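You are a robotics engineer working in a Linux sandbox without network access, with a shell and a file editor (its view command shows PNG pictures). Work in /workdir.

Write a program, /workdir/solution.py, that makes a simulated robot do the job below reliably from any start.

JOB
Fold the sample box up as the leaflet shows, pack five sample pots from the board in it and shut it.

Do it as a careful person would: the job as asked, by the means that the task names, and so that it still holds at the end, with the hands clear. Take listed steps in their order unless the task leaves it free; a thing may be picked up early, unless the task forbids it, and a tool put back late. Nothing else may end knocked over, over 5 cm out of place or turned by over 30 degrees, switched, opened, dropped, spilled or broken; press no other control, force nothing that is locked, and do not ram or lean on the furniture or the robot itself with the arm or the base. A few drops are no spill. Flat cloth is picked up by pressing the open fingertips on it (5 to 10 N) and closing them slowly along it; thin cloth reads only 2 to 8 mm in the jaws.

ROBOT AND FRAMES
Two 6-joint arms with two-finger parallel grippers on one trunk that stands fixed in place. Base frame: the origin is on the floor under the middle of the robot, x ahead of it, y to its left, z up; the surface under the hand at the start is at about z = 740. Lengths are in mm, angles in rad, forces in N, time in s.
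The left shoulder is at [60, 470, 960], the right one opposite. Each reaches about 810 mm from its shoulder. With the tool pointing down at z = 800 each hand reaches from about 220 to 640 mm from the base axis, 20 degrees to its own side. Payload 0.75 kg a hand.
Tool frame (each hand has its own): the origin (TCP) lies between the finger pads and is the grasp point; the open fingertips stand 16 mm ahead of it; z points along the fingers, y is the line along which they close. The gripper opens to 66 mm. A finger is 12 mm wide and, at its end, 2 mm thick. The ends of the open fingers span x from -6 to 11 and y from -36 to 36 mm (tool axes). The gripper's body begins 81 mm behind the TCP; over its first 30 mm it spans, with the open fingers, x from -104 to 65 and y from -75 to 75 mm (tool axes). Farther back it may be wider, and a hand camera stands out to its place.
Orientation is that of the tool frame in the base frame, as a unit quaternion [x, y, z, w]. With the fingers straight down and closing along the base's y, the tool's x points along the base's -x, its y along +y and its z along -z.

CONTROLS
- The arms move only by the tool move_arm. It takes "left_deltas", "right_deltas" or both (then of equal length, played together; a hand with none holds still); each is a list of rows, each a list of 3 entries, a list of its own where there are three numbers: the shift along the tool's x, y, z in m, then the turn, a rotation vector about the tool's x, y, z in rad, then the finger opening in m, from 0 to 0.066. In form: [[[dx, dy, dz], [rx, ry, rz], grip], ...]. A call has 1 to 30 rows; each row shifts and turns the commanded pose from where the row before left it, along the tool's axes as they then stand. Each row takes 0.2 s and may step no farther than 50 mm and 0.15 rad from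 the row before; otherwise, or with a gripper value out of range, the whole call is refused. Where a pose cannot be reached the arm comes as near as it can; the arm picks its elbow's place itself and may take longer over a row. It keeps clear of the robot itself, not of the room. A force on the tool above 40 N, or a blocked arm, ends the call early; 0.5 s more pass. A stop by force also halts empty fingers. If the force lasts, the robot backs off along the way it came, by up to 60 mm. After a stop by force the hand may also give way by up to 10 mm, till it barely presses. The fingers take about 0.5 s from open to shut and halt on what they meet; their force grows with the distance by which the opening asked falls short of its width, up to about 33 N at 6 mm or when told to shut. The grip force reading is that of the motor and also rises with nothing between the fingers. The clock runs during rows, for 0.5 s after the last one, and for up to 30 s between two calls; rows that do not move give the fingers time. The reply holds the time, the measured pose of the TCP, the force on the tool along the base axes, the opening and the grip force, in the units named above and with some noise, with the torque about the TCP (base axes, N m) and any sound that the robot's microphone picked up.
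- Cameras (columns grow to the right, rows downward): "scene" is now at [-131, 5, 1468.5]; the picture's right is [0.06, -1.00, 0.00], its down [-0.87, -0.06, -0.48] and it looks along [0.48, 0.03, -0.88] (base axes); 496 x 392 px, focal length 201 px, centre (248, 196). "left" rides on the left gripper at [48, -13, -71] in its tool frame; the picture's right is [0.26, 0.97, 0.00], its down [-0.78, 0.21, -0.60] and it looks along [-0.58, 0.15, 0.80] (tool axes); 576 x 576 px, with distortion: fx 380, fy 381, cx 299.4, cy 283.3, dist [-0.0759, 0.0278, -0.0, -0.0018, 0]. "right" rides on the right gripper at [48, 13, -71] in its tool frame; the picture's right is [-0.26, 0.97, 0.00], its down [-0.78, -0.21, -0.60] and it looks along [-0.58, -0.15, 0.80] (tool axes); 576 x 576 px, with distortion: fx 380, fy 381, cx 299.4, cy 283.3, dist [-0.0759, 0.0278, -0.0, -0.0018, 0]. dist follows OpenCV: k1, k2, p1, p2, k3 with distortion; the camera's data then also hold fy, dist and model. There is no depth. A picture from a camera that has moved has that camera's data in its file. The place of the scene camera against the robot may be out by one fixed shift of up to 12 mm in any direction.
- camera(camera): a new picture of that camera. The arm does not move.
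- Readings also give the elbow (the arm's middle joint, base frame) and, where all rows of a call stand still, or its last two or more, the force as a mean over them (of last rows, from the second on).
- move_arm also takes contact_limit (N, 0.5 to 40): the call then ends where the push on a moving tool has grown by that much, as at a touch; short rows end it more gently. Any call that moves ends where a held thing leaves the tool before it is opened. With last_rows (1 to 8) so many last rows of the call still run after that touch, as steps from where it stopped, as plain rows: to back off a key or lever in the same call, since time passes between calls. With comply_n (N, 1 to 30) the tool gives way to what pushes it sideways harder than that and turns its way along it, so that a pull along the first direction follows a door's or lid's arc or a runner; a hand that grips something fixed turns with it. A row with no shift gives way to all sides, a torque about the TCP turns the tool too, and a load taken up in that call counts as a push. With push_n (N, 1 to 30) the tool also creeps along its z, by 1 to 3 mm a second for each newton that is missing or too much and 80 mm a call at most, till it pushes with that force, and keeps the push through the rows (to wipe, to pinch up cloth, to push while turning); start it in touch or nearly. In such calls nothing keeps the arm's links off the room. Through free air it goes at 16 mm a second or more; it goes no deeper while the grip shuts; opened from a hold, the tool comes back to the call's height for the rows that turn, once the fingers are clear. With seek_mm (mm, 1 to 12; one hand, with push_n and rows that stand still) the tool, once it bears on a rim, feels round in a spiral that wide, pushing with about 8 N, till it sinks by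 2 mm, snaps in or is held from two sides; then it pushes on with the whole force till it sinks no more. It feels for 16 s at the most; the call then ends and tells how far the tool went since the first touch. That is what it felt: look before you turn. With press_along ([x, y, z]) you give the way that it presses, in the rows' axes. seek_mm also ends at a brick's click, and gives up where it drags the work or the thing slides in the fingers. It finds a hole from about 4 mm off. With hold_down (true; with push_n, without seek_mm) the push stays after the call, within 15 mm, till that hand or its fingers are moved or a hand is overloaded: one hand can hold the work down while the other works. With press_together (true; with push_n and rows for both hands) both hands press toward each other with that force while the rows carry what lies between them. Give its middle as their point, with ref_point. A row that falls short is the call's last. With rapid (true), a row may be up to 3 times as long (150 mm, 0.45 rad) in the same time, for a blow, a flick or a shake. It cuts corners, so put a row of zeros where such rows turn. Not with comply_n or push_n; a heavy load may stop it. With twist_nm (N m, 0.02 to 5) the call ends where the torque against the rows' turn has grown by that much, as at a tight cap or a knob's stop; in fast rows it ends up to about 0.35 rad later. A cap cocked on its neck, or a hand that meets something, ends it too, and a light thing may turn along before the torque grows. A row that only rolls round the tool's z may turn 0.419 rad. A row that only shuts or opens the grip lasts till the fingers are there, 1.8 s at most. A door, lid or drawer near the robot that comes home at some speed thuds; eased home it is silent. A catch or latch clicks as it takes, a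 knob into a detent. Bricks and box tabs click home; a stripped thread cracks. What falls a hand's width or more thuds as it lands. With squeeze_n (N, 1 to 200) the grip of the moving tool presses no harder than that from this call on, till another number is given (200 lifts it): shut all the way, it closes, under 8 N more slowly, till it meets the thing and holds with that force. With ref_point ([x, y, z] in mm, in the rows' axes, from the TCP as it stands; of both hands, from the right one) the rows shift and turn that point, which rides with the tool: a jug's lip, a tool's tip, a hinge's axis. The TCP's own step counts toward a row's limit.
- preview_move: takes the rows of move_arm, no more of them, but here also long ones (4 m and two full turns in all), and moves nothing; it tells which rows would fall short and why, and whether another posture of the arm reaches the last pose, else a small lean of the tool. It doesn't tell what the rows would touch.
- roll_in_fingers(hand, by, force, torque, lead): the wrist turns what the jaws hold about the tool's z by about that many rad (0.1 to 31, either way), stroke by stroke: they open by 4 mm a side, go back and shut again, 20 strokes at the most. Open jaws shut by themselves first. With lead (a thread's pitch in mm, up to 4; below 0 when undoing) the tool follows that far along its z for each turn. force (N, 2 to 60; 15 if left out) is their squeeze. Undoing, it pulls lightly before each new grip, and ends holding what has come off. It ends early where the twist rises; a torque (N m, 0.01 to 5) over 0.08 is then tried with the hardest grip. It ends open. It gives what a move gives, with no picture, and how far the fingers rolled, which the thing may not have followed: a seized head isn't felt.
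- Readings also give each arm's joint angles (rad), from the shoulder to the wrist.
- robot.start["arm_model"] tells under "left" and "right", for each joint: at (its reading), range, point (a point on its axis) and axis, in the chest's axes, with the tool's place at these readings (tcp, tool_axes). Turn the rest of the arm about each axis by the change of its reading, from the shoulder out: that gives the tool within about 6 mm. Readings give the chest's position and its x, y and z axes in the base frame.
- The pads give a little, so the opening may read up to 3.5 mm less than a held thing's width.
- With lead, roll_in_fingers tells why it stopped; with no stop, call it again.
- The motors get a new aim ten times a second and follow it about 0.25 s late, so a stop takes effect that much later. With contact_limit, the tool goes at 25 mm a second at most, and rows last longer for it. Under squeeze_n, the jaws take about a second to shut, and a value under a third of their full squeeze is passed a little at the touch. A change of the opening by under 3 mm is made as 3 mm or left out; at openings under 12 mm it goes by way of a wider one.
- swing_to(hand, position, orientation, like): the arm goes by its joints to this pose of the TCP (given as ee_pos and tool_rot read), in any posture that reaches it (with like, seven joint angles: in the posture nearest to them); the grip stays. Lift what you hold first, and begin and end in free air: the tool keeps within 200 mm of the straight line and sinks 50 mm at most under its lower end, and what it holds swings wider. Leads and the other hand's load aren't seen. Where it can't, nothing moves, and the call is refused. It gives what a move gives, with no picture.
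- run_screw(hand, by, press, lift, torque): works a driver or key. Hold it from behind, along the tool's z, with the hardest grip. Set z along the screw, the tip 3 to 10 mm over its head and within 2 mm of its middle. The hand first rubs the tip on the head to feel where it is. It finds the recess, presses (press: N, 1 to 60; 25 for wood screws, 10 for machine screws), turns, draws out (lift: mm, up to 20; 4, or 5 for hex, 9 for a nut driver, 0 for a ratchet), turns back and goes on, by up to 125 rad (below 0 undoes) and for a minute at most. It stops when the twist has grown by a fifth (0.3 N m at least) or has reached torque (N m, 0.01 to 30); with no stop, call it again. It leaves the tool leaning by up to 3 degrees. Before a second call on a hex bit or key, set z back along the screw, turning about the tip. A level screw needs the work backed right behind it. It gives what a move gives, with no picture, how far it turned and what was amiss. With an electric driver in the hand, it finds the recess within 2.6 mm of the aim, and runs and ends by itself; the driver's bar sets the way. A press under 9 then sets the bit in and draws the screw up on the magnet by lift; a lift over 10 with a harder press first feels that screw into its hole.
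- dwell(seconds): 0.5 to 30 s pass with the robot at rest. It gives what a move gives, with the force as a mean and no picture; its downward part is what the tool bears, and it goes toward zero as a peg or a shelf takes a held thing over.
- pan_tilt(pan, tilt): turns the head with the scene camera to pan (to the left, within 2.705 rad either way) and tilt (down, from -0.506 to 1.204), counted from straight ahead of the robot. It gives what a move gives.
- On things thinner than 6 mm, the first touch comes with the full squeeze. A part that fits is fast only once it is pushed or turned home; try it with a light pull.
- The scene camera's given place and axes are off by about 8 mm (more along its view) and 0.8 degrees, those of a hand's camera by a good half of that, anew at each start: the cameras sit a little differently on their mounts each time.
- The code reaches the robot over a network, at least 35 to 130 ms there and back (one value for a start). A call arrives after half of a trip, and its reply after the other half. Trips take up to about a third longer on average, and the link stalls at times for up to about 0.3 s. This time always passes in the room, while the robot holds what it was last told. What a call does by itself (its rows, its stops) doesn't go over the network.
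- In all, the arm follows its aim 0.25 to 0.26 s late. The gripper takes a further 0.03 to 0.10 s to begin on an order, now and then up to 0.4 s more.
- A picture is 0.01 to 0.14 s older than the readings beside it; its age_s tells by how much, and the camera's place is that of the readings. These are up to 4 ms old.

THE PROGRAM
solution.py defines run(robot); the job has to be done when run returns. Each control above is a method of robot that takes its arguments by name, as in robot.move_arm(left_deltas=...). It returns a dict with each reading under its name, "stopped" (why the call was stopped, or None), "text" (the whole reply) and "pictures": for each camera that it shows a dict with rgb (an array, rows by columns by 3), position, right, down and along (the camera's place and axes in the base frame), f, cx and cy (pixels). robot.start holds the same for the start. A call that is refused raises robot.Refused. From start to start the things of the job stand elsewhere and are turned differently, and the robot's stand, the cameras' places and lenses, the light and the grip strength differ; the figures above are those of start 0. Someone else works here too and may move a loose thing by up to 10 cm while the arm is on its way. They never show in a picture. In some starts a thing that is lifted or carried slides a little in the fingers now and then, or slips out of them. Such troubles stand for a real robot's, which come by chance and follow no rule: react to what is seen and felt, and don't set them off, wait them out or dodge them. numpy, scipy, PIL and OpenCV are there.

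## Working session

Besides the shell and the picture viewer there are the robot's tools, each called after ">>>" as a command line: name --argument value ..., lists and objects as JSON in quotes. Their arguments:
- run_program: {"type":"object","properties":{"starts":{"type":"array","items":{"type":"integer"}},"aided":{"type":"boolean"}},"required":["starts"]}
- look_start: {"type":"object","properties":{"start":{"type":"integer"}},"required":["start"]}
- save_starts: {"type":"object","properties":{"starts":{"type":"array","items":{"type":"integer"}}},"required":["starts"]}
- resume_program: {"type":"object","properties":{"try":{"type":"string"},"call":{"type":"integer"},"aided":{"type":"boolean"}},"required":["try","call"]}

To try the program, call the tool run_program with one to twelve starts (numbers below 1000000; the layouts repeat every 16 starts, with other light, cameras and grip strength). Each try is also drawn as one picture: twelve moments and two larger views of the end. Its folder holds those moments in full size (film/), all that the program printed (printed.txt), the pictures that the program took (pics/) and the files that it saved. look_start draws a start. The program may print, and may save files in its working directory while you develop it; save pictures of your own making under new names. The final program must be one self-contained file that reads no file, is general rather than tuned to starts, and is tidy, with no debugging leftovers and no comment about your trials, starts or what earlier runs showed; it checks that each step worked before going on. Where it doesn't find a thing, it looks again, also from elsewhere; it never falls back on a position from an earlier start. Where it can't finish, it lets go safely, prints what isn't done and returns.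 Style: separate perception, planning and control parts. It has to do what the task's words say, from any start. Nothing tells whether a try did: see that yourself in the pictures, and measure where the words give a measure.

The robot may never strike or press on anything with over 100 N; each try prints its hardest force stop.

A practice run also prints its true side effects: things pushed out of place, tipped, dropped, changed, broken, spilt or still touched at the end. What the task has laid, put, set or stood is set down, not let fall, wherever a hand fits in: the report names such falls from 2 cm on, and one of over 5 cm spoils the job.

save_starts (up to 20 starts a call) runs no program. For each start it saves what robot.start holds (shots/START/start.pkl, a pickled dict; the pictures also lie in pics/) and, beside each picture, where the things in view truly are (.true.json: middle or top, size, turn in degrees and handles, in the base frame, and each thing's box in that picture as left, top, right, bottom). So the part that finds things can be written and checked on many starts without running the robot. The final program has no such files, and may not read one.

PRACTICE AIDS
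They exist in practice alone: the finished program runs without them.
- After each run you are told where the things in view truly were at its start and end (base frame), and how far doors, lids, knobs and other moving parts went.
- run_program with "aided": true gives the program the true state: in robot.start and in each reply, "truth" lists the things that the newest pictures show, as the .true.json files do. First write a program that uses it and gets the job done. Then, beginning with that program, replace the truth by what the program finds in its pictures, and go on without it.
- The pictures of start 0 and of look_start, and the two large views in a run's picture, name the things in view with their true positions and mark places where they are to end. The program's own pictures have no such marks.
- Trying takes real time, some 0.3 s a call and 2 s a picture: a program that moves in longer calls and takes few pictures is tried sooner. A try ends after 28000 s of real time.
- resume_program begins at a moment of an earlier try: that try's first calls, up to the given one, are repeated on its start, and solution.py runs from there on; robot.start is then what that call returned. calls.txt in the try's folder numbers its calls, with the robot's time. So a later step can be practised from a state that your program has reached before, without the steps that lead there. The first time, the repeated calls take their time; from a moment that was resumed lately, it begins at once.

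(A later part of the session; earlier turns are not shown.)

View /workdir/tmp/l0.png

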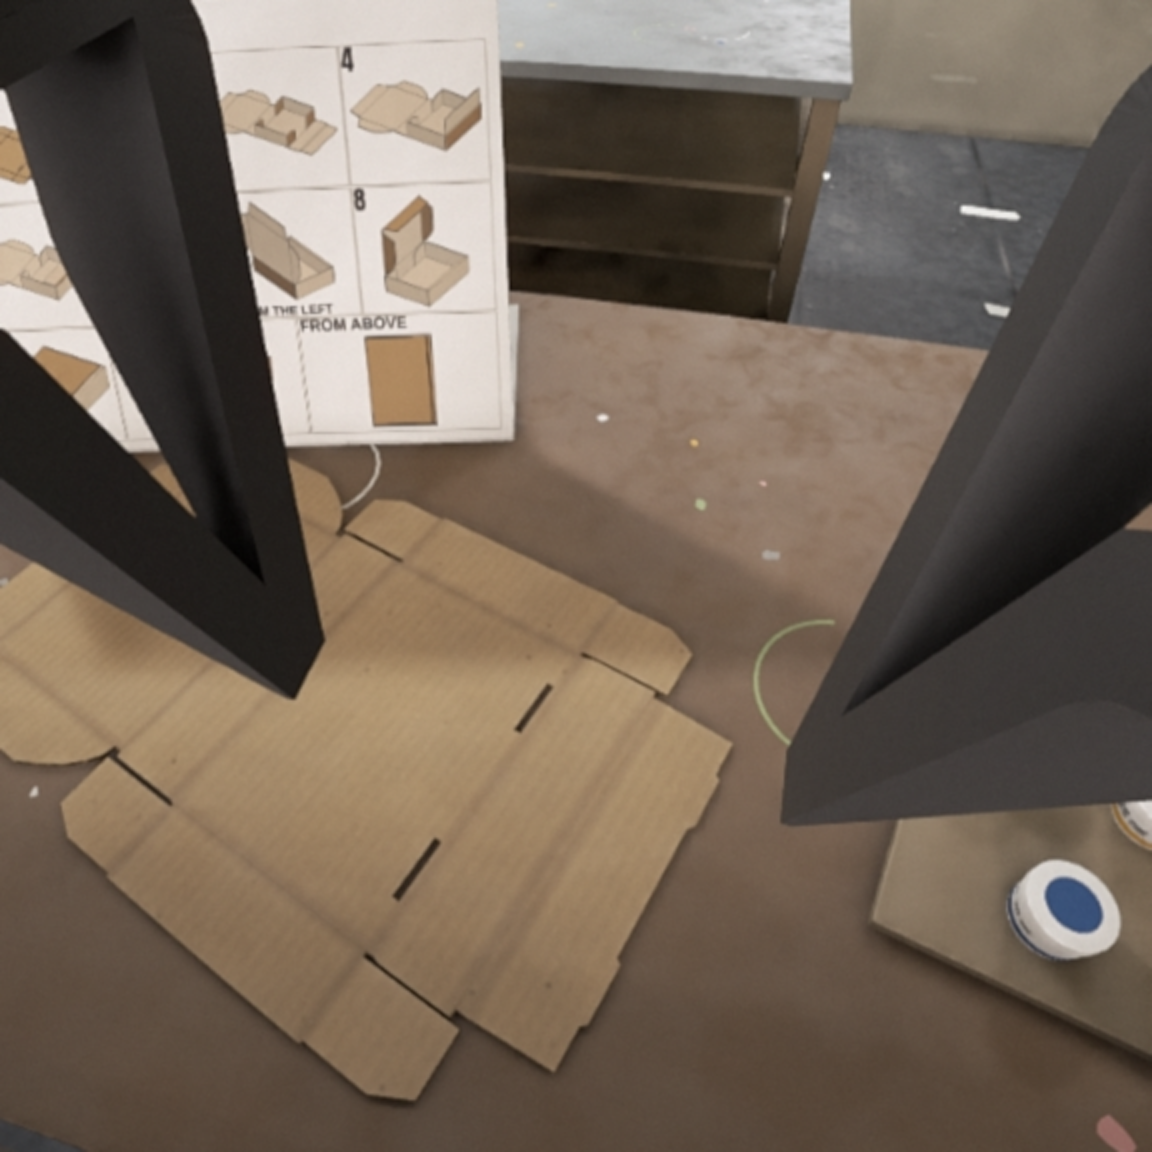

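```bash
cd /workdir && for d in runs/116_*; do echo "$d $(grep -E '^== (front wall|before (left lid|right lid|lid flap|back wall))' $d/out.txt | awk '{printf "%s | ", $0}' | cut -c1-420)"; done; cat tmp/p4.py; cat tmp/t6.py; cat ed.py; cat tmp/S.py
```

```text
runs/116_start100 == front wall call 293 t 770 359,179,150  | == before lid flap call 311 t 826 496,-41,31  | == before right lid wing call 338 t 901 496,-46,30  | == before left lid wing call 370 t 999 499,-46,30  | == before back wall call 417 t 1133 410,50,-10  | 
runs/116_start101 == front wall call 365 t 950 430,107,-144  | == before right lid wing call 404 t 1045 628,169,76  | == before left lid wing call 436 t 1130 622,167,76  | == before lid flap call 470 t 1222 623,170,77  | == before back wall call 522 t 1345 326,141,3  | 
runs/116_start104 == front wall call 348 t 852 344,201,140  | == before lid flap call 364 t 890 509,206,40  | == before right lid wing call 389 t 952 511,206,41  | == before left lid wing call 419 t 1034 514,203,41  | == before back wall call 463 t 1139 320,143,0  | 
runs/116_start107 == front wall call 391 t 932 445,139,-139  | == before right lid wing call 420 t 1006 504,-13,46  | == before left lid wing call 468 t 1137 605,124,71  | == before lid flap call 499 t 1221 605,123,71  | == before back wall call 542 t 1332 317,119,0  | 
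runs/116_start109 == front wall call 325 t 806 470,134,-141  | == before left lid wing call 353 t 879 585,274,94  | == before right lid wing call 383 t 963 583,272,95  | == before lid flap call 428 t 1076 340,142,5  | == before back wall call 453 t 1138 340,142,4  | 
runs/116_start110 == front wall call 313 t 762 351,162,115  | == before left lid wing call 328 t 803 650,191,80  | == before lid flap call 362 t 902 648,194,80  | == before right lid wing call 404 t 1013 333,118,-5  | == before back wall call 434 t 1096 341,122,-5  | 
runs/116_start117 == front wall call 329 t 812 532,-90,17  | == before left lid wing call 329 t 812 532,-90,17  | == before lid flap call 377 t 947 345,124,-3  | == before right lid wing call 402 t 1009 341,124,-4  | == before back wall call 432 t 1093 350,129,-4  | 
runs/116_start81 == front wall call 297 t 756 343,195,139  | == before left lid wing call 313 t 801 642,139,70  | == before lid flap call 344 t 883 642,139,70  | == before right lid wing call 389 t 996 644,140,70  | == before lid flap' call 421 t 1086 641,138,69  | == before back wall call 464 t 1203 309,131,-5  | 
runs/116_start91 
runs/116_start93 == front wall call 328 t 828 486,128,-146  | == before left lid wing call 356 t 901 590,269,94  | == before right lid wing call 395 t 1015 588,271,94  | == before lid flap call 453 t 1162 331,146,5  | == before back wall call 478 t 1224 339,144,6  | 
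runs/116_start94 == front wall call 379 t 964 343,195,121  | == before left lid wing call 395 t 1003 642,117,71  | == before right lid wing call 426 t 1090 639,118,71  | == before lid flap call 457 t 1175 634,116,71  | == before back wall call 510 t 1313 319,145,2  | 
runs/116_start99 == front wall call 279 t 722 456,125,-137  | == before right lid wing call 294 t 761 615,247,88  | == before left lid wing call 326 t 849 610,243,88  | == before left lid wing' call 355 t 918 612,247,86  | == before lid flap call 378 t 981 613,249,86  | == before back wall call 420 t 1102 316,158,-49  | 
exec(open('tmp/p1.py').read().split("if __name__")[0])
import builtins
def simulate(s,seed):
    rng=np.random.default_rng(seed*100+s)
    w=world(s);tag=''
    jig=lambda w,a=5:w.at(w.box.place+rng.uniform(-a,a,3)*[1,1,0.4])
    w=jig(w)
    if seed%2:
        for _ in range(200):
            ang=rng.uniform(0,6.3);d=rng.uniform(40,100)*np.array([np.cos(ang),np.sin(ang),0])
            v=replace(w,board=w.board+d,pots=[p+d for p in w.pots])
            if board_solid(v.board).distance(v.box.rim(10)).min()>12 and v.board[0]>300 and all(p[0]>230 for p in v.pots): w=v;tag=f'board+{d[:2].round()}';break
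    todo=[list(g) for g in FOLDING+PACKING+CLOSING];out=[];t0=time.time();moved=0
    while todo:
        plans=[(choose(st.ways(w.box),w,AMPLE-5),st) for st in todo[0]]
        ok=[(p,st) for p,st in plans if p and ((p.merit>=GOOD_ROOM and st.name!='pots') or moved)]
        if ok:
            p,st=max(ok,key=lambda e:e[0].merit);w=w.bent(st.result);todo[0].remove(st);moved=0
            out.append(f"{''.join(x[0] for x in st.name.split()).upper()}{p.hand[0]}{p.merit:.0f}"+(f'[{p.way.cost:.0f}]' if st.kind=='front' else ''))
            if not todo[0]: todo.pop(0)
            if st.name!='pots': w=jig(w,4)
            continue
        if moved>3: out.append('STUCK');break
        path=plan_station(w,todo);moved+=1
        if path is None: out.append('NOSTATION '+todo[0][0].name);w=jig(w,0.5);continue
        legs=''
        while len(path)>1:
            p,part=plan_slide(w,path)
            if not p: legs+='X';break
            legs+=p.hand[0];w=jig(w.at(part[-1]),3);path=path[len(part)-1:]
        out.append(f"->({w.box.x:.0f},{w.box.y:.0f},{wrap(w.box.yaw):.0f}){legs}")
    builtins.print(s,seed,tag,' '.join(out),f'{time.time()-t0:.0f}s',flush=True)
for seed in eval(sys.argv[2]):
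    for s in eval(sys.argv[1]): simulate(s,seed)
import pickle,builtins,time,cv2
exec(open('/workdir/solution.py').read())
P=builtins.print
m=pickle.load(open('/workdir/runs/116_start91/marks.pkl','rb'));P(list(m))
st,T=loads(m['right side upright'][2]);w=st['world']
P(w.box.place,w.box.angles,w.board,w.pots)
ag=[g for g in ([s for s in g if s.name not in st['done']] for g in FOLDING+PACKING+CLOSING) if g]
t=time.time();f=Floor(w);P('floor',time.time()-t,np.isfinite(f.lengths).sum(),len(f.lengths),'room',f.room[f.start],'grip',f.grip[f.start])
nodes=np.flatnonzero(np.isfinite(f.lengths));pl=f.places[nodes]
P(pl.min(0),pl.max(0))
step=ag[0][0]
g=reach_at(step.ways(w.box),pl);wr=f.work_room(w.box,step.ways(w.box)[0],pl)
gg=np.minimum(g,wr);P((g>0).sum(),(gg>0).sum())
o=np.argsort(-gg)[:15]
for i in o:P(pl[i].round(),g[i].round(1),wr[i].round(1),f.lengths[nodes[i]].round())
n=best_station(f,w,ag);P(n, None if n is None else f.places[n])
def sub(f,a,b,n=1):
    f={'A':'src/a_base.py','B':'src/b_vision.py','C':'src/c_plan.py','D':'src/d_control.py','J':'src/e_job.py','H':'dev/h.py'}.get(f,f)
    s=open(f).read(); assert s.count(a)>=1,(f,a); assert n==0 or s.count(a)==1,('many',f,a); open(f,'w').write(s.replace(a,b))
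def between(f,a,b,new):
    f={'A':'src/a_base.py','B':'src/b_vision.py','C':'src/c_plan.py','D':'src/d_control.py','J':'src/e_job.py','H':'dev/h.py'}.get(f,f)
    s=open(f).read(); assert s.count(a)==1,(f,a,s.count(a)); i=s.index(a); j=s.index(b,i+1); open(f,'w').write(s[:i]+new+s[j:])
"""Fold a roll-end sample box, pack five pots in it and shut it.

Parts: geometry, models (arms, hands, box), perception, planning, control, and the job itself.
Lengths are in mm. Joint angles are in rad, all other angles in degrees. The box frame has its origin on the table
under the middle of the base panel, Y toward the lid and X to the right as seen from the front wall.
"""
import heapq
import itertools
from dataclasses import dataclass, field, replace

import cv2
import numpy as np
from scipy.spatial.transform import Rotation


class Trouble(Exception):
    """A step cannot go on as it was planned."""


# ======================================================================================================================
# Geometry
# ======================================================================================================================

X, Y, Z = np.eye(3)


def sind(angle):
    return np.sin(np.radians(angle))


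def cosd(angle):
    return np.cos(np.radians(angle))


def unit(v):
    v = np.asarray(v, float)
    return v / np.maximum(np.linalg.norm(v, axis=-1, keepdims=True), 1e-12)


def spin(axis, angle):
    """Rotation matrices about coordinate axis 0, 1 or 2 for any array of angles in rad."""
    angle = np.asarray(angle, float)
    i, j = (axis + 1) % 3, (axis + 2) % 3
    rot = np.zeros(angle.shape + (3, 3))
    rot[..., axis, axis] = 1
    rot[..., i, i] = rot[..., j, j] = np.cos(angle)
    rot[..., j, i] = np.sin(angle)
    rot[..., i, j] = -rot[..., j, i]
    return rot


def turn(axis, degrees):
    return spin(axis, np.radians(degrees))


def from_rotvec(v):
    return cv2.Rodrigues(np.asarray(v, float))[0]


def to_rotvec(rot):
    return Rotation.from_matrix(rot).as_rotvec()


def rotate(rot, v):
    return (rot @ np.asarray(v, float)[..., None])[..., 0]


def wrap(degrees):
    return (degrees + 180.0) % 360.0 - 180.0


def vectors(x, y, z):
    return np.stack(np.broadcast_arrays(x, y, z), axis=-1).astype(float)


def ramp(start, end, step):
    """Even values after start, up to and with end, at most step apart."""
    start, end = np.asarray(start, float), np.asarray(end, float)
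    count = max(1, int(np.ceil(np.linalg.norm(end - start) / step)))
    return np.linspace(start, end, count + 1)[1:]


def polyline(points, step):
    points = np.asarray(points, float)
    return np.concatenate([points[:1]] + [ramp(a, b, step) for a, b in zip(points, points[1:])])


@dataclass
class Frame:
    origin: np.ndarray
    rot: np.ndarray

    @staticmethod
    def flat(x, y, yaw, z=0.0):
        return Frame(np.array([x, y, z], float), turn(2, yaw))

    def __matmul__(self, inner):
        return Frame(self.out(inner.origin), self.rot @ inner.rot)

    def out(self, points):
        return np.asarray(points, float) @ self.rot.T + self.origin

    def into(self, points):
        return (np.asarray(points, float) - self.origin) @ self.rot


@dataclass
class Solid:
    """A block whose upright edges may be rounded off, up to a cylinder."""
    frame: Frame
    half: tuple
    rounding: float = 0.0

    def distance(self, points):
        beyond = np.abs(self.frame.into(points)) - self.half
        flat = beyond[..., :2] + self.rounding
        side = np.hypot(*np.moveaxis(np.maximum(flat, 0), -1, 0)) + np.minimum(flat.max(-1), 0) - self.rounding
        top = beyond[..., 2]
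        return np.hypot(np.maximum(side, 0), np.maximum(top, 0)) + np.minimum(np.maximum(side, top), 0)


# ======================================================================================================================
# Models: arms and hands
# ======================================================================================================================

HANDS = ('left', 'right')
OTHER = {'left': 'right', 'right': 'left'}
TABLE_Z = 740.0
SHOULDER = {'left': np.array([60.0, 470.0, 960.0]), 'right': np.array([60.0, -470.0, 960.0])}
UPPER_ARM, FOREARM, WRIST_TO_TCP = np.array([59.5, 0.0, 300.0]), 300.0, 199.8
JOINT_RANGE = np.array([[-3.054, 3.054], [-1.815, 1.2217], [0.3, 3.107], [-3.054, 3.054], [0.25, 2.199], [-3.054, 3.054]])
JOINT_STIFFNESS = np.array([75.0, 262.0, 330.0, 70.0, 145.0, 18.0])
FULL_GAP, TIP_AHEAD = 66.0, 16.0
PLINTH = Solid(Frame.flat(-67, 0, 0, 805), (250, 700, 33))


class Arm:
    """Where the links of one arm are, for an array of joint angles."""

    def __init__(self, hand, q):
        q = np.asarray(q, float)
        waist = spin(2, q[..., 0])
        upper = waist @ spin(1, q[..., 1])
        fore = upper @ spin(1, q[..., 2])
        rolled = fore @ spin(2, q[..., 3])
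        self.rot = rolled @ spin(1, q[..., 4]) @ spin(2, q[..., 5])
        self.shoulder = np.broadcast_to(SHOULDER[hand], q.shape[:-1] + (3,))
        self.elbow = self.shoulder + upper @ UPPER_ARM
        self.wrist = self.elbow + fore[..., 2] * FOREARM
        self.tcp = self.wrist + self.rot[..., 2] * WRIST_TO_TCP
        self.axes = np.stack([waist[..., 2], waist[..., 1], waist[..., 1], fore[..., 2], rolled[..., 1],
                              self.rot[..., 2]], axis=-2)
        self.pivots = np.stack([self.shoulder] * 2 + [self.elbow] + [self.wrist] * 3, axis=-2)

    def torques(self, point, force):
        """Joint torques in N m that go with a force at a point of the hand."""
        levers = np.cross(self.axes, point[..., None, :] - self.pivots)
        return (levers * np.asarray(force, float)[..., None, :]).sum(-1) / 1000

    def weight_torques(self):
        fore = self.wrist - self.elbow
        masses = [(0.8, self.shoulder + 0.75 * (self.elbow - self.shoulder), 1), (0.35, self.elbow + 0.35 * fore, 2),
                  (0.42, self.elbow + 0.83 * fore, 3), (0.12, self.wrist + 46 * self.rot[..., 2], 4),
                  (0.75, self.wrist + self.rot @ np.array([-10.0, 0.0, 110.0]), 5)]
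        return sum(self.torques(place, -9.81 * mass * Z) * (np.arange(6) <= last) for mass, place, last in masses)

    def balls(self, gap):
        """Centres of the balls that cover fingers, hand and forearm, in the order of BALL_RADII."""
        local = HAND_BALLS[:, :3] + np.multiply.outer(np.asarray(gap, float) / 2, BALL_SIDES)[..., None] * Y
        hand = local @ np.swapaxes(self.rot, -1, -2) + self.tcp[..., None, :]
        fore = self.wrist[..., None, :] + FOREARM_BALLS[:, None] * (self.elbow - self.wrist)[..., None, :]
        return np.concatenate([hand, fore], axis=-2)


def solve_arm(hand, tcp, rot):
    """Joint angles for tool poses, elbow up and wrist bent down; NaN beyond the arm's length."""
    x, y, z = np.moveaxis(tcp - rot[..., 2] * WRIST_TO_TCP - SHOULDER[hand], -1, 0)
    upper, offset = np.linalg.norm(UPPER_ARM), np.arctan2(UPPER_ARM[0], UPPER_ARM[2])
    cosine = (x * x + y * y + z * z - upper ** 2 - FOREARM ** 2) / (2 * upper * FOREARM)
    bend = np.arccos(np.where(np.abs(cosine) <= 1, cosine, np.nan))
    waist = np.arctan2(y, x)
    shoulder = np.arctan2(np.hypot(x, y), z) - np.arctan2(FOREARM * np.sin(bend), upper + FOREARM * cosine) - offset
    wrist = np.swapaxes(spin(2, waist) @ spin(1, shoulder + bend + offset), -1, -2) @ rot
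    return np.stack([waist, shoulder, bend + offset, np.arctan2(wrist[..., 1, 2], wrist[..., 0, 2]),
                     np.arccos(np.clip(wrist[..., 2, 2], -1, 1)), np.arctan2(wrist[..., 2, 1], -wrist[..., 2, 0])], -1)


def cover_hand():
    """Balls (x, y, z, radius) in the tool frame, for shut fingers, and the finger that each one rides on."""
    finger = [(x, y, z, r) for xs, y, z, r in [((1, 7), 1.7, 13, 2.6), ((-1, 9), 4, 4, 4), ((-3, 10), 6, -6, 6),
                                               ((-5, 12), 9, -18, 8), ((-10, 3, 16), 13, -33, 10),
                                               ((-16, 2, 19), 16, -48, 12), ((-10, 10), 17, -64, 12)] for x in xs]
    body = [(x, y, -85, 13) for x in (-9, 9) for y in (-64, -43, -21, 0, 21, 43, 64)]
    body += [(x, y, z, 20) for x in (-19, -2) for y in (-13, 13) for z in (-110, -135)]
    body += [(x, y, z, 17) for x, z in ((-97, -113), (-76, -121), (-50, -118)) for y in (-9, 9)]
    body += [(x, y, -84, 14) for x in (32, 52) for y in (-13, 13)]
    body += [(-3, 0, z, 40) for z in (-165, -195)]
    balls = [(x, side * y, z, r) for side in (-1, 1) for x, y, z, r in finger] + body
    return np.array(balls, float), np.repeat([-1.0, 1.0, 0.0], [len(finger), len(finger), len(body)])


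HAND_BALLS, BALL_SIDES = cover_hand()
FOREARM_BALLS = np.linspace(0.15, 0.9, 6)
BALL_RADII = np.r_[HAND_BALLS[:, 3], np.full(len(FOREARM_BALLS), 36.0)]
ON_FINGER = np.r_[BALL_SIDES != 0, np.zeros(len(FOREARM_BALLS), bool)]


def hand_rot(heading=0.0, tilt=0.0, lean=0.0, flip=1):
    """Fingers down, closing along the heading; the wrist tilts toward the heading and leans to the left of it.

    The finger at flip * y of the tool is the one that lies ahead."""
    upright = np.array([[0.0, flip, 0.0], [flip, 0.0, 0.0], [0.0, 0.0, -1.0]])
    return turn(2, heading) @ turn(1, tilt) @ turn(0, -np.asarray(lean, float)) @ upright


def fingertip(rot, side=0, gap=0.0):
    """In the tool frame, the lowest point of one finger's end (side +-1) or the point between the two (side 0)."""
    return vectors(4 - 5 * np.clip(10 * rot[..., 2, 0], -1, 1), np.multiply(side, gap) / 2, TIP_AHEAD)


@dataclass
class Stroke:
    """Poses of a hand in a row, with the finger gap, the opening to ask for, and the force to exert at the tip."""
    tcp: np.ndarray
    rot: np.ndarray
    tip: np.ndarray
    gap: np.ndarray
    grip: np.ndarray
    force: np.ndarray

    @staticmethod
    def of_tip(points, rot, gap=0.0, side=0, grip=None, force=(0, 0, 0)):
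        points, rot = np.atleast_2d(np.asarray(points, float)), np.asarray(rot, float).reshape(-1, 3, 3)
        count = max(len(points), len(rot), np.size(gap), np.size(grip), len(np.atleast_2d(force)))
        rot, gap = np.broadcast_to(rot, (count, 3, 3)), np.broadcast_to(np.asarray(gap, float), count)
        points = np.broadcast_to(points, (count, 3))
        grip = np.clip(np.broadcast_to(gap if grip is None else grip, count), 0, FULL_GAP)
        return Stroke(points - rotate(rot, fingertip(rot, side, gap)), rot, points, gap, grip,
                      np.broadcast_to(np.asarray(force, float), (count, 3)))

    def __len__(self):
        return len(self.tcp)

    def __add__(self, other):
        return Stroke(*(np.concatenate(pair) for pair in zip(vars(self).values(), vars(other).values())))

    def __getitem__(self, rows):
        rows = [rows] if np.isscalar(rows) else rows
        return Stroke(*(part[rows] for part in vars(self).values()))

    def placed(self, frame):
        return Stroke(frame.out(self.tcp), frame.rot @ self.rot, frame.out(self.tip), self.gap, self.grip,
                      self.force @ frame.rot.T)

    def shifted(self, by):
        return replace(self, tcp=self.tcp + by, tip=self.tip + by)

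    def onward(self, by, step):
        """A straight move on from the last pose."""
        shifts = ramp(np.zeros(3), by, step)
        return self[[-1] * len(shifts)].shifted(shifts)

    def pushing(self, force):
        return replace(self, force=np.broadcast_to(np.asarray(force, float), self.force.shape))

    def opened(self, gap):
        return replace(self, gap=np.full(len(self), float(gap)), grip=np.full(len(self), float(gap)))


# ======================================================================================================================
# Models: the box and the things around it
# ======================================================================================================================

CARD = 3.0
SET_SHARE = 0.58
POT_RADIUS, POT_HEIGHT, POT_COUNT = 21.0, 25.0, 5
BOARD_HALF = (80.0, 120.0, 4.5)


@dataclass
class Panel:
    """A panel of the flat blank: its outline, the middle of its crease, and the heading from it to its parent."""
    parent: str
    crease: tuple
    heading: float
    outline: list

    def __post_init__(self):
        self.outline = np.array(self.outline, float)
        self.frame = Frame.flat(*self.crease, self.heading)
        self.length = -self.frame.into(vectors(*self.outline.T, 0))[:, 0].min()

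    def mirrored(self):
        return Panel(self.parent.replace('right', 'left'), (-self.crease[0], self.crease[1]), 180 - self.heading,
                     self.outline[::-1] * (-1, 1))

    def folded(self, angle):
        """The move that takes the flat panel to this angle against its parent."""
        hinge = self.frame.origin + Z * CARD / 2
        rot = self.frame.rot @ turn(1, angle) @ self.frame.rot.T
        return Frame(hinge - rot @ hinge, rot)


def cut_blank():
    def both(half):
        return half + [(-x, y) for x, y in half[::-1]]

    panels = {
        'base': Panel('', (0, 0), 0, both([(101.5, -74), (101.5, 74)])),
        'right side': Panel('base', (101.5, 0), 180, [(101.5, -70.7), (150.8, -70.7), (150.8, 70.8), (101.5, 70.8)]),
        'right front ear': Panel('right side', (126, -70.7), 90,
                                 [(104.2, -70.7), (104.2, -129.8), (139, -129.8), (148.7, -110), (148.7, -70.7)]),
        'right back ear': Panel('right side', (126, 70.8), -90,
                                [(103.5, 70.8), (148.5, 70.8), (148.5, 108.5), (138.5, 128.6), (103.5, 128.6)]),
        'front wall': Panel('base', (0, -74), 90, both([(102.4, -123.4), (102.4, -74)])),
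        'wall top': Panel('front wall', (0, -123.4), 90, both([(98.3, -130.1), (98.5, -123.4)])),
        'inner wall': Panel('wall top', (0, -130.1), 90, both([(96.7, -175.6), (98.3, -130.1)])),
        'back wall': Panel('base', (0, 74), -90, both([(101.3, 74), (101.3, 123.2)])),
        'lid': Panel('back wall', (0, 123.2), -90, both([(96.8, 123.2), (96.8, 261.2)])),
        'right lid wing': Panel('lid', (96.8, 207), 180, [(96.8, 129), (106.5, 133), (115.8, 140.7), (125.7, 153.5),
                                                          (136.4, 174.6), (136.4, 239), (96.8, 253.8)]),
        'lid flap': Panel('lid', (0, 261.5), -90, both([(90.8, 261.5), (79.3, 300)])),
    }
    panels.update({name.replace('right', 'left'): p.mirrored() for name, p in panels.items() if 'right' in name})
    return panels


PANELS = cut_blank()


@dataclass
class Box:
    x: float
    y: float
    yaw: float
    angles: dict = field(default_factory=lambda: dict.fromkeys(list(PANELS)[1:], 0.0))

    @property
    def frame(self):
        return Frame.flat(self.x, self.y, self.yaw, TABLE_Z)

    @property
    def place(self):
        return np.array([self.x, self.y, self.yaw])

    def at(self, place):
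        return Box(*map(float, place), dict(self.angles))

    def bent(self, angles):
        return Box(self.x, self.y, self.yaw, {**self.angles, **angles})

    def panel_frames(self):
        """For each panel, the frame that takes its points in the flat blank to where they now are."""
        frames = {'base': self.frame}
        for name, angle in self.angles.items():
            frames[name] = frames[PANELS[name].parent] @ PANELS[name].folded(angle)
        return frames

    def solids(self):
        result = {}
        for name, frame in self.panel_frames().items():
            low, high = PANELS[name].outline.min(0), PANELS[name].outline.max(0)
            result[name] = Solid(frame @ Frame.flat(*(low + high) / 2, 0, CARD / 2), (*(high - low) / 2, CARD / 2))
        return result

    def rim(self, step):
        """Points along the outlines of all panels."""
        return np.concatenate([frame.out(polyline(vectors(*np.r_[PANELS[name].outline, PANELS[name].outline[:1]].T,
                                                          CARD / 2), step)[1:])
                               for name, frame in self.panel_frames().items()])


def pot_solid(foot):
    return Solid(Frame.flat(foot[0], foot[1], 0, foot[2] + POT_HEIGHT / 2), (POT_RADIUS, POT_RADIUS, POT_HEIGHT / 2),
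                 POT_RADIUS)


# ======================================================================================================================
# Perception
# ======================================================================================================================

def read_pose(reading, hand):
    return np.array(reading[hand + '_ee_pos'], float), Rotation.from_quat(reading[hand + '_tool_rot']).as_matrix()


@dataclass
class Calibration:
    """How one arm and its camera differ from what the readings say."""
    joints: np.ndarray = field(default_factory=lambda: np.zeros(6))
    shift: np.ndarray = field(default_factory=lambda: np.zeros(3))
    mount: np.ndarray = field(default_factory=lambda: np.zeros(6))
    touched: bool = False


class View:
    def __init__(self, camera, picture, reading):
        self.camera, self.picture, self.reading = camera, picture, reading


# ======================================================================================================================
# Control
# ======================================================================================================================

SAG = np.array([0.0, 2.1, 2.0, 6.0, 3.0, 0.0]) / 1000
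FRICTION = np.array([0.3, 5.6, 4.5, 2.3, 3.3, 2.5]) / 1000
FRICTION_PER_LOAD = np.array([0.0, 1.0, 1.0, 5.0, 3.0, 0.0]) / 1000
ROW_SHIFT, ROW_TURN, ROW_JOINT, ROWS_PER_CALL = 42.0, 0.14, 0.17, 30


@dataclass
class Servo:
    """What is known of one arm: the joint angles ordered and aimed at, and the way that each joint last went."""
    ordered: np.ndarray
    aim: np.ndarray
    grip: float
    drift: np.ndarray = field(default_factory=lambda: np.zeros(6))
    in_step: bool = False


class Rig:
    """Moves the soft arms to true poses, allowing for their calibration, sag, friction and load."""

    def __init__(self, robot):
        self.robot, self.reading = robot, robot.start
        self.calibration = {hand: Calibration() for hand in HANDS}
        self.servo = {hand: Servo(self.read_joints(hand), self.read_joints(hand), self.gap(hand)) for hand in HANDS}

    def read_joints(self, hand):
        return solve_arm(hand, *read_pose(self.reading, hand))

    def joints(self, hand):
        return self.read_joints(hand) + self.calibration[hand].joints

    def gap(self, hand):
        return float(np.clip(self.reading[hand + '_finger_gap'], 0, FULL_GAP))

    def force(self, hand):
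        return np.array(self.reading[hand + '_ft_force'], float)

    def torque(self, hand):
        return np.array(self.reading[hand + '_torque'], float)

    def pose(self, hand, side=0):
        """Where the hand truly is, as a stroke of one pose."""
        arm, gap = Arm(hand, self.joints(hand)), self.gap(hand)
        tip = arm.tcp + self.calibration[hand].shift + arm.rot @ fingertip(arm.rot, side, gap)
        return Stroke.of_tip(tip, arm.rot, gap, side, self.servo[hand].grip)

    def follow(self, hand, stroke, **options):
        """Plays a stroke; tells whether it ran to its end."""
        calibration = self.calibration[hand]
        joints = solve_arm(hand, stroke.tcp - calibration.shift, stroke.rot)
        if np.isnan(joints).any():
            raise Trouble(f'a pose is beyond the reach of the {hand} arm')
        load = Arm(hand, joints).torques(stroke.tip - calibration.shift, stroke.force)
        return self.follow_joints(hand, joints, stroke.grip, load, **options)

    def follow_joints(self, hand, joints, grips, load=0.0, **options):
        servo, aims = self.servo[hand], joints - self.calibration[hand].joints
        weights = Arm(hand, joints).weight_torques()
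        orders = aims + load / JOINT_STIFFNESS - SAG * weights
        rows = []
        for aim, order, weight, grip in zip(aims, orders, weights, np.broadcast_to(grips, len(aims))):
            servo.drift = np.clip(servo.drift + (aim - servo.aim) / 0.004, -1, 1)
            order = np.clip(order + servo.drift * (FRICTION + FRICTION_PER_LOAD * np.abs(weight)),
                            JOINT_RANGE[:, 0] + 0.002, JOINT_RANGE[:, 1] - 0.002)
            rows += self.rows_between(hand, servo.ordered, order, grip)
            servo.aim, servo.ordered, servo.grip = aim, order, float(grip)
        for first in range(0, len(rows), ROWS_PER_CALL):
            if not self.call('move_arm', **{hand + '_deltas': rows[first:first + ROWS_PER_CALL]}, **options):
                return False
        if 'push_n' in options:
            self.lose_step(hand)
        return True

    @staticmethod
    def rows_between(hand, start, end, grip):
        for count in itertools.count(max(1, int(np.ceil(np.abs(end - start).max() / ROW_JOINT)))):
            arm = Arm(hand, np.linspace(start, end, count + 1))
            back = np.swapaxes(arm.rot[:-1], 1, 2)
            shifts, turns = rotate(back, np.diff(arm.tcp, axis=0)), to_rotvec(back @ arm.rot[1:])
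            if np.linalg.norm(shifts, axis=1).max() <= ROW_SHIFT and np.linalg.norm(turns, axis=1).max() <= ROW_TURN:
                return [[list(shift / 1000), list(by), float(grip) / 1000] for shift, by in zip(shifts, turns)]

    def call(self, control, **arguments):
        try:
            self.reading = getattr(self.robot, control)(**arguments)
        except self.robot.Refused as refusal:
            for hand in HANDS:
                self.lose_step(hand)
            raise Trouble(f'{control} was refused: {refusal}') from None
        if self.reading['stopped']:
            for hand in HANDS:
                self.lose_step(hand)
        return not self.reading['stopped']

    def lose_step(self, hand):
        """The robot's own aim for this hand is no longer known exactly."""
        servo = self.servo[hand]
        servo.ordered = servo.aim = self.read_joints(hand)
        servo.in_step = False

    def regain_step(self, hand):
        """In free air, sets the robot's aim to the one on record, which rows can only change by steps."""
        servo = self.servo[hand]
        if not servo.in_step:
            arm = Arm(hand, servo.ordered)
            servo.in_step = self.call('swing_to', hand=hand, position=arm.tcp.tolist(),
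                                      orientation=Rotation.from_matrix(arm.rot).as_quat().tolist())

    def move(self, hand, stroke, **options):
        if not self.follow(hand, stroke, **options):
            raise Trouble(f'the {hand} hand was stopped: {self.reading["stopped"]}')

    def wait(self, seconds):
        self.call('dwell', seconds=seconds)

    def press(self, hand, pose, newtons, side=0):
        """Lowers a fingertip from just above onto the level surface that the pose names, and presses on it."""
        calibration = self.calibration[hand]
        for height in np.arange(0.0 if calibration.touched else 6.0, -12.0, -2.0):
            self.move(hand, pose.shifted(Z * (height + 2)) + pose.shifted(Z * height).pushing(-9 * Z))
            found = self.pose(hand, side).tip[0, 2] - pose.tip[0, 2]
            if self.force(hand)[2] > 6 and found > height - 2:
                calibration.shift, calibration.touched = calibration.shift - Z * found, True
                return self.move(hand, pose.pushing(-newtons * Z))
        raise Trouble(f'the {hand} hand found nothing to press on')

    def picture(self, camera):
        reply = self.robot.camera(camera=camera)
        return View(camera, reply['pictures'][camera], self.reading)
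```

```bash
cd /workdir && awk '/^== front wall/{f=1} f' runs/116_start85/out.txt | head -90 | cut -c1-170
```

```text
awk: fatal: cannot open file `runs/116_start85/out.txt' for reading: No such file or directory
```

```bash
cd /workdir && awk '/^== front wall/{f=1} f' runs/116_start100/out.txt | sed -n 1,75p | cut -c1-150; cat tmp/p1.py | head -30
```

```text
== front wall call 293 t 770 359,179,150 
   station [500.4 -41.5  29.8] | 359,179,150 
   fit 301 l 0 0.55 [ 5.2  0.8 -0. ] FW:-7 IW:-9
   fit 301 l 40 0.43 [ 8.8  6.7 -0.2] IW:-9
   the wall is no 2.0 | 359,179,150 
   fit 311 r 54 0.82 [ 5.7  1.3 -0.8] WT:+9 IW:-9
  plan lid flap left 14 3.2
== before lid flap call 311 t 826 496,-41,31 
   seat 0.5 | 496,-41,31 
   rock 2.3 -3.2 -401.0 23.4 | 496,-41,31 LF:45
   rock 3.5 -8.0 -401.0 23.4 | 497,-43,31 LF:64
   the flap is no 2.2 | 501,-45,31 LF:58
   the flap has l 2.0 | 498,-43,31 LF:115
   fit 338 r 54 0.78 [ 6.9  1.9 -0.3] WT:+8 IW:-9
   seen 67.7 | 496,-46,30 LF:67
== lid flap call 338 t 901 496,-46,30 
  plan right lid wing left 14 3.2
== before right lid wing call 338 t 901 496,-46,30 
   fit 343 l 0 0.74 [ 5.7  2.5 -0. ] IW:-9
   seat 0.4 | 496,-46,30 
   rock -0.8 -2.7 223.0 32.0 | 496,-46,30 RLW:44
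   rock 0.7 -4.6 223.0 28.4 | 497,-46,30 RLW:69
   the flap is no 2.2 | 496,-45,30 RLW:58
   the flap has l 2.0 | 500,-46,30 RLW:129
   peak | 501,-47,30 RLW:172
   fit 370 r 54 0.75 [7.5 0.8 0.3] WT:+7 IW:-10
   seen 99.9 | 499,-46,30 RLW:102
== right lid wing call 370 t 999 499,-46,30 
  plan left lid wing left 11 5.95
== before left lid wing call 370 t 999 499,-46,30 
   fit 375 l 0 0.70 [4.8 1.  0.4] WT:+7 IW:-9
   seat 1.0 | 499,-46,30 
   rock -1.0 -2.5 -26.0 24.5 | 499,-46,30 LLW:44
   rock -2.6 -3.9 -26.0 24.2 | 499,-45,30 LLW:65
   the flap is no 3.9 | 499,-45,29 LLW:51
   the flap has l 2.0 | 499,-46,30 LLW:128
   peak | 499,-44,31 LLW:172
   fit 402 r 54 0.81 [ 6.6  0.5 -0.4] WT:+7 IW:-10 LF:-7 LLW:-7
   seen 94.5 | 497,-40,31 LLW:102
== left lid wing call 402 t 1092 497,-40,31 
   station [413.6  50.5  -9.4] | 497,-40,31 
   fit 409 r 0 0.56 [ 9.2  0.3 -0.5] IW:-11
   fit 409 r 40 0.19 [-32.  -28.1   4.4] WT:+8 IW:-7
   the wall is no 2.0 | 497,-40,30 
   fit 417 l 54 0.76 [ 3.5 -0.7  0.1] WT:+6 IW:-10 LF:-6
  plan back wall left 17 0.0
== before back wall call 417 t 1133 410,50,-10 
   fit 423 l 0 0.53 [ 2.9 -0.3  0.2] WT:+8 IW:-7
   fit 423 l 40 0.56 [2.9 1.4 0.2] WT:+8 IW:-7
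   the wing is no 2.4 | 412,52,-9 LLW:88
   the wing has l 2.4 | 412,52,-9 RBE:90 BW:89 LID:6 LF:61 LLW:90
   fit 435 l 54 0.76 [ 4.5 -0.6 -0.5] WT:+6 IW:-10 LLW:+11
   seen 36.0 6.5 | 411,51,-9 RBE:85 BW:41 LID:0 LBE:85 LLW:88
== back wall call 435 t 1183 411,51,-9 
   fit 438 l 54 0.77 [ 4.8 -0.7 -0.5] WT:+6 IW:-10 LID:+6 LLW:+11
   stock 5 0 | 411,51,-9 
   station [415.8  50.3 -19.5] | 411,51,-9 
   fit 447 l 0 0.72 [ 3.8  3.2 -0.3] WT:+9 IW:-10 LID:+6 LLW:+12
   the wall is no 2.0 | 408,51,-10 
   fit 454 l 54 0.84 [5.7 1.5 0. ] WT:+11 IW:-12 LID:+6 LLW:+17
== before pots call 454 t 1223 410,49,-19 
  carry right [ 315. -180.  749.] [416.  50. 743.] 12 lean 24.0
   pot [3.5 3.1 0. ] | 410,49,-19 
   again [0.7 0.5 0. ] | 410,49,-19 
   lowered [-0.3 -0.1 -0.4] 1.6 | 410,49,-19 
   the pot is not 39.4 | 410,49,-19 
   fit 469 r 0 0.76 [ 5.7  2.9 -0.1] WT:+8 IW:-7 LID:+6 LLW:+12
   the pot has sl 39.4 | 410,49,-19 
   lowered [-1.6 -0.2 -1.4] 4.3 | 410,49,-19 
   stands [-2.6  0.2  0. ] | 410,49,-19 
== pot call 473 t 1258 410,49,-19 
  carry right [ 265. -249.  749.] [270. -50. 740.] 18 lean 0.0
   pot [0. 5. 0.] | 410,49,-19 
   again [-0.1  0.4  0. ] | 410,49,-19 
   lowered [ 0.4 -1.2  0.1] 1.3 | 410,49,-19 
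import sys,time,pickle,glob,os;sys.path.insert(0,".")
exec("".join(open(f).read() for f in sorted(glob.glob("src/*.py"))+["dev/h.py"]));LOUD=True
np.set_printoptions(precision=1,suppress=True,linewidth=220)
LAY={0:((409,206,-19),(406,-205,165),(708,427,-76)),1:((315,136,-98),(330,-199,145),(676,545,-96)),2:((295,114,-119),(416,-249,178),(566,495,-96)),3:((341,211,-88),(363,-107,33),(662,630,-77)),4:((350,170,-4),(315,-234,143),(640,505,-81)),5:((301,221,27),(315,-125,27),(699,527,-90)),6:((370,232,-65),(452,-57,191),(797,637,-88)),7:((404,277,-96),(434,-72,242),(731,660,-104)),8:((294,197,-63),(433,-136,-59),(639,567,-77)),9:((344,172,-68),(388,-141,200),(719,583,-94)),10:((326,103,-29),(395,-186,-57),(667,433,-78)),11:((327,128,-80),(329,-161,64),(562,531,-85)),12:((336,204,-102),(472,-112,147),(714,558,-84)),13:((304,292,-96),(328,-103,153),(552,618,-98)),14:((338,290,-123),(374,-125,-82),(632,615,-95)),15:((381,261,-51),(479,-145,147),(760,600,-85))}
def world(s):
    b,bo,lf=LAY[s];F=on_table(bo)
    return World(Box(*b),np.array(bo,float),np.array(lf,float),[F.out([x,y,9]) for x,y in ((-40,-85),(-40,0),(-40,85),(40,43),(40,-43))])
if __name__=='__main__':
  t=time.time();flap_ways('left side');print(time.time()-t)
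  for s in LAY:
    w=world(s);t=time.time();o=[]
    for n in ('left side','right side'):
        p=choose(flap_ways(n),w);o.append(p and (p.hand,round(p.merit),p.way.cost))
    print(s,o,round(time.time()-t,2))
```

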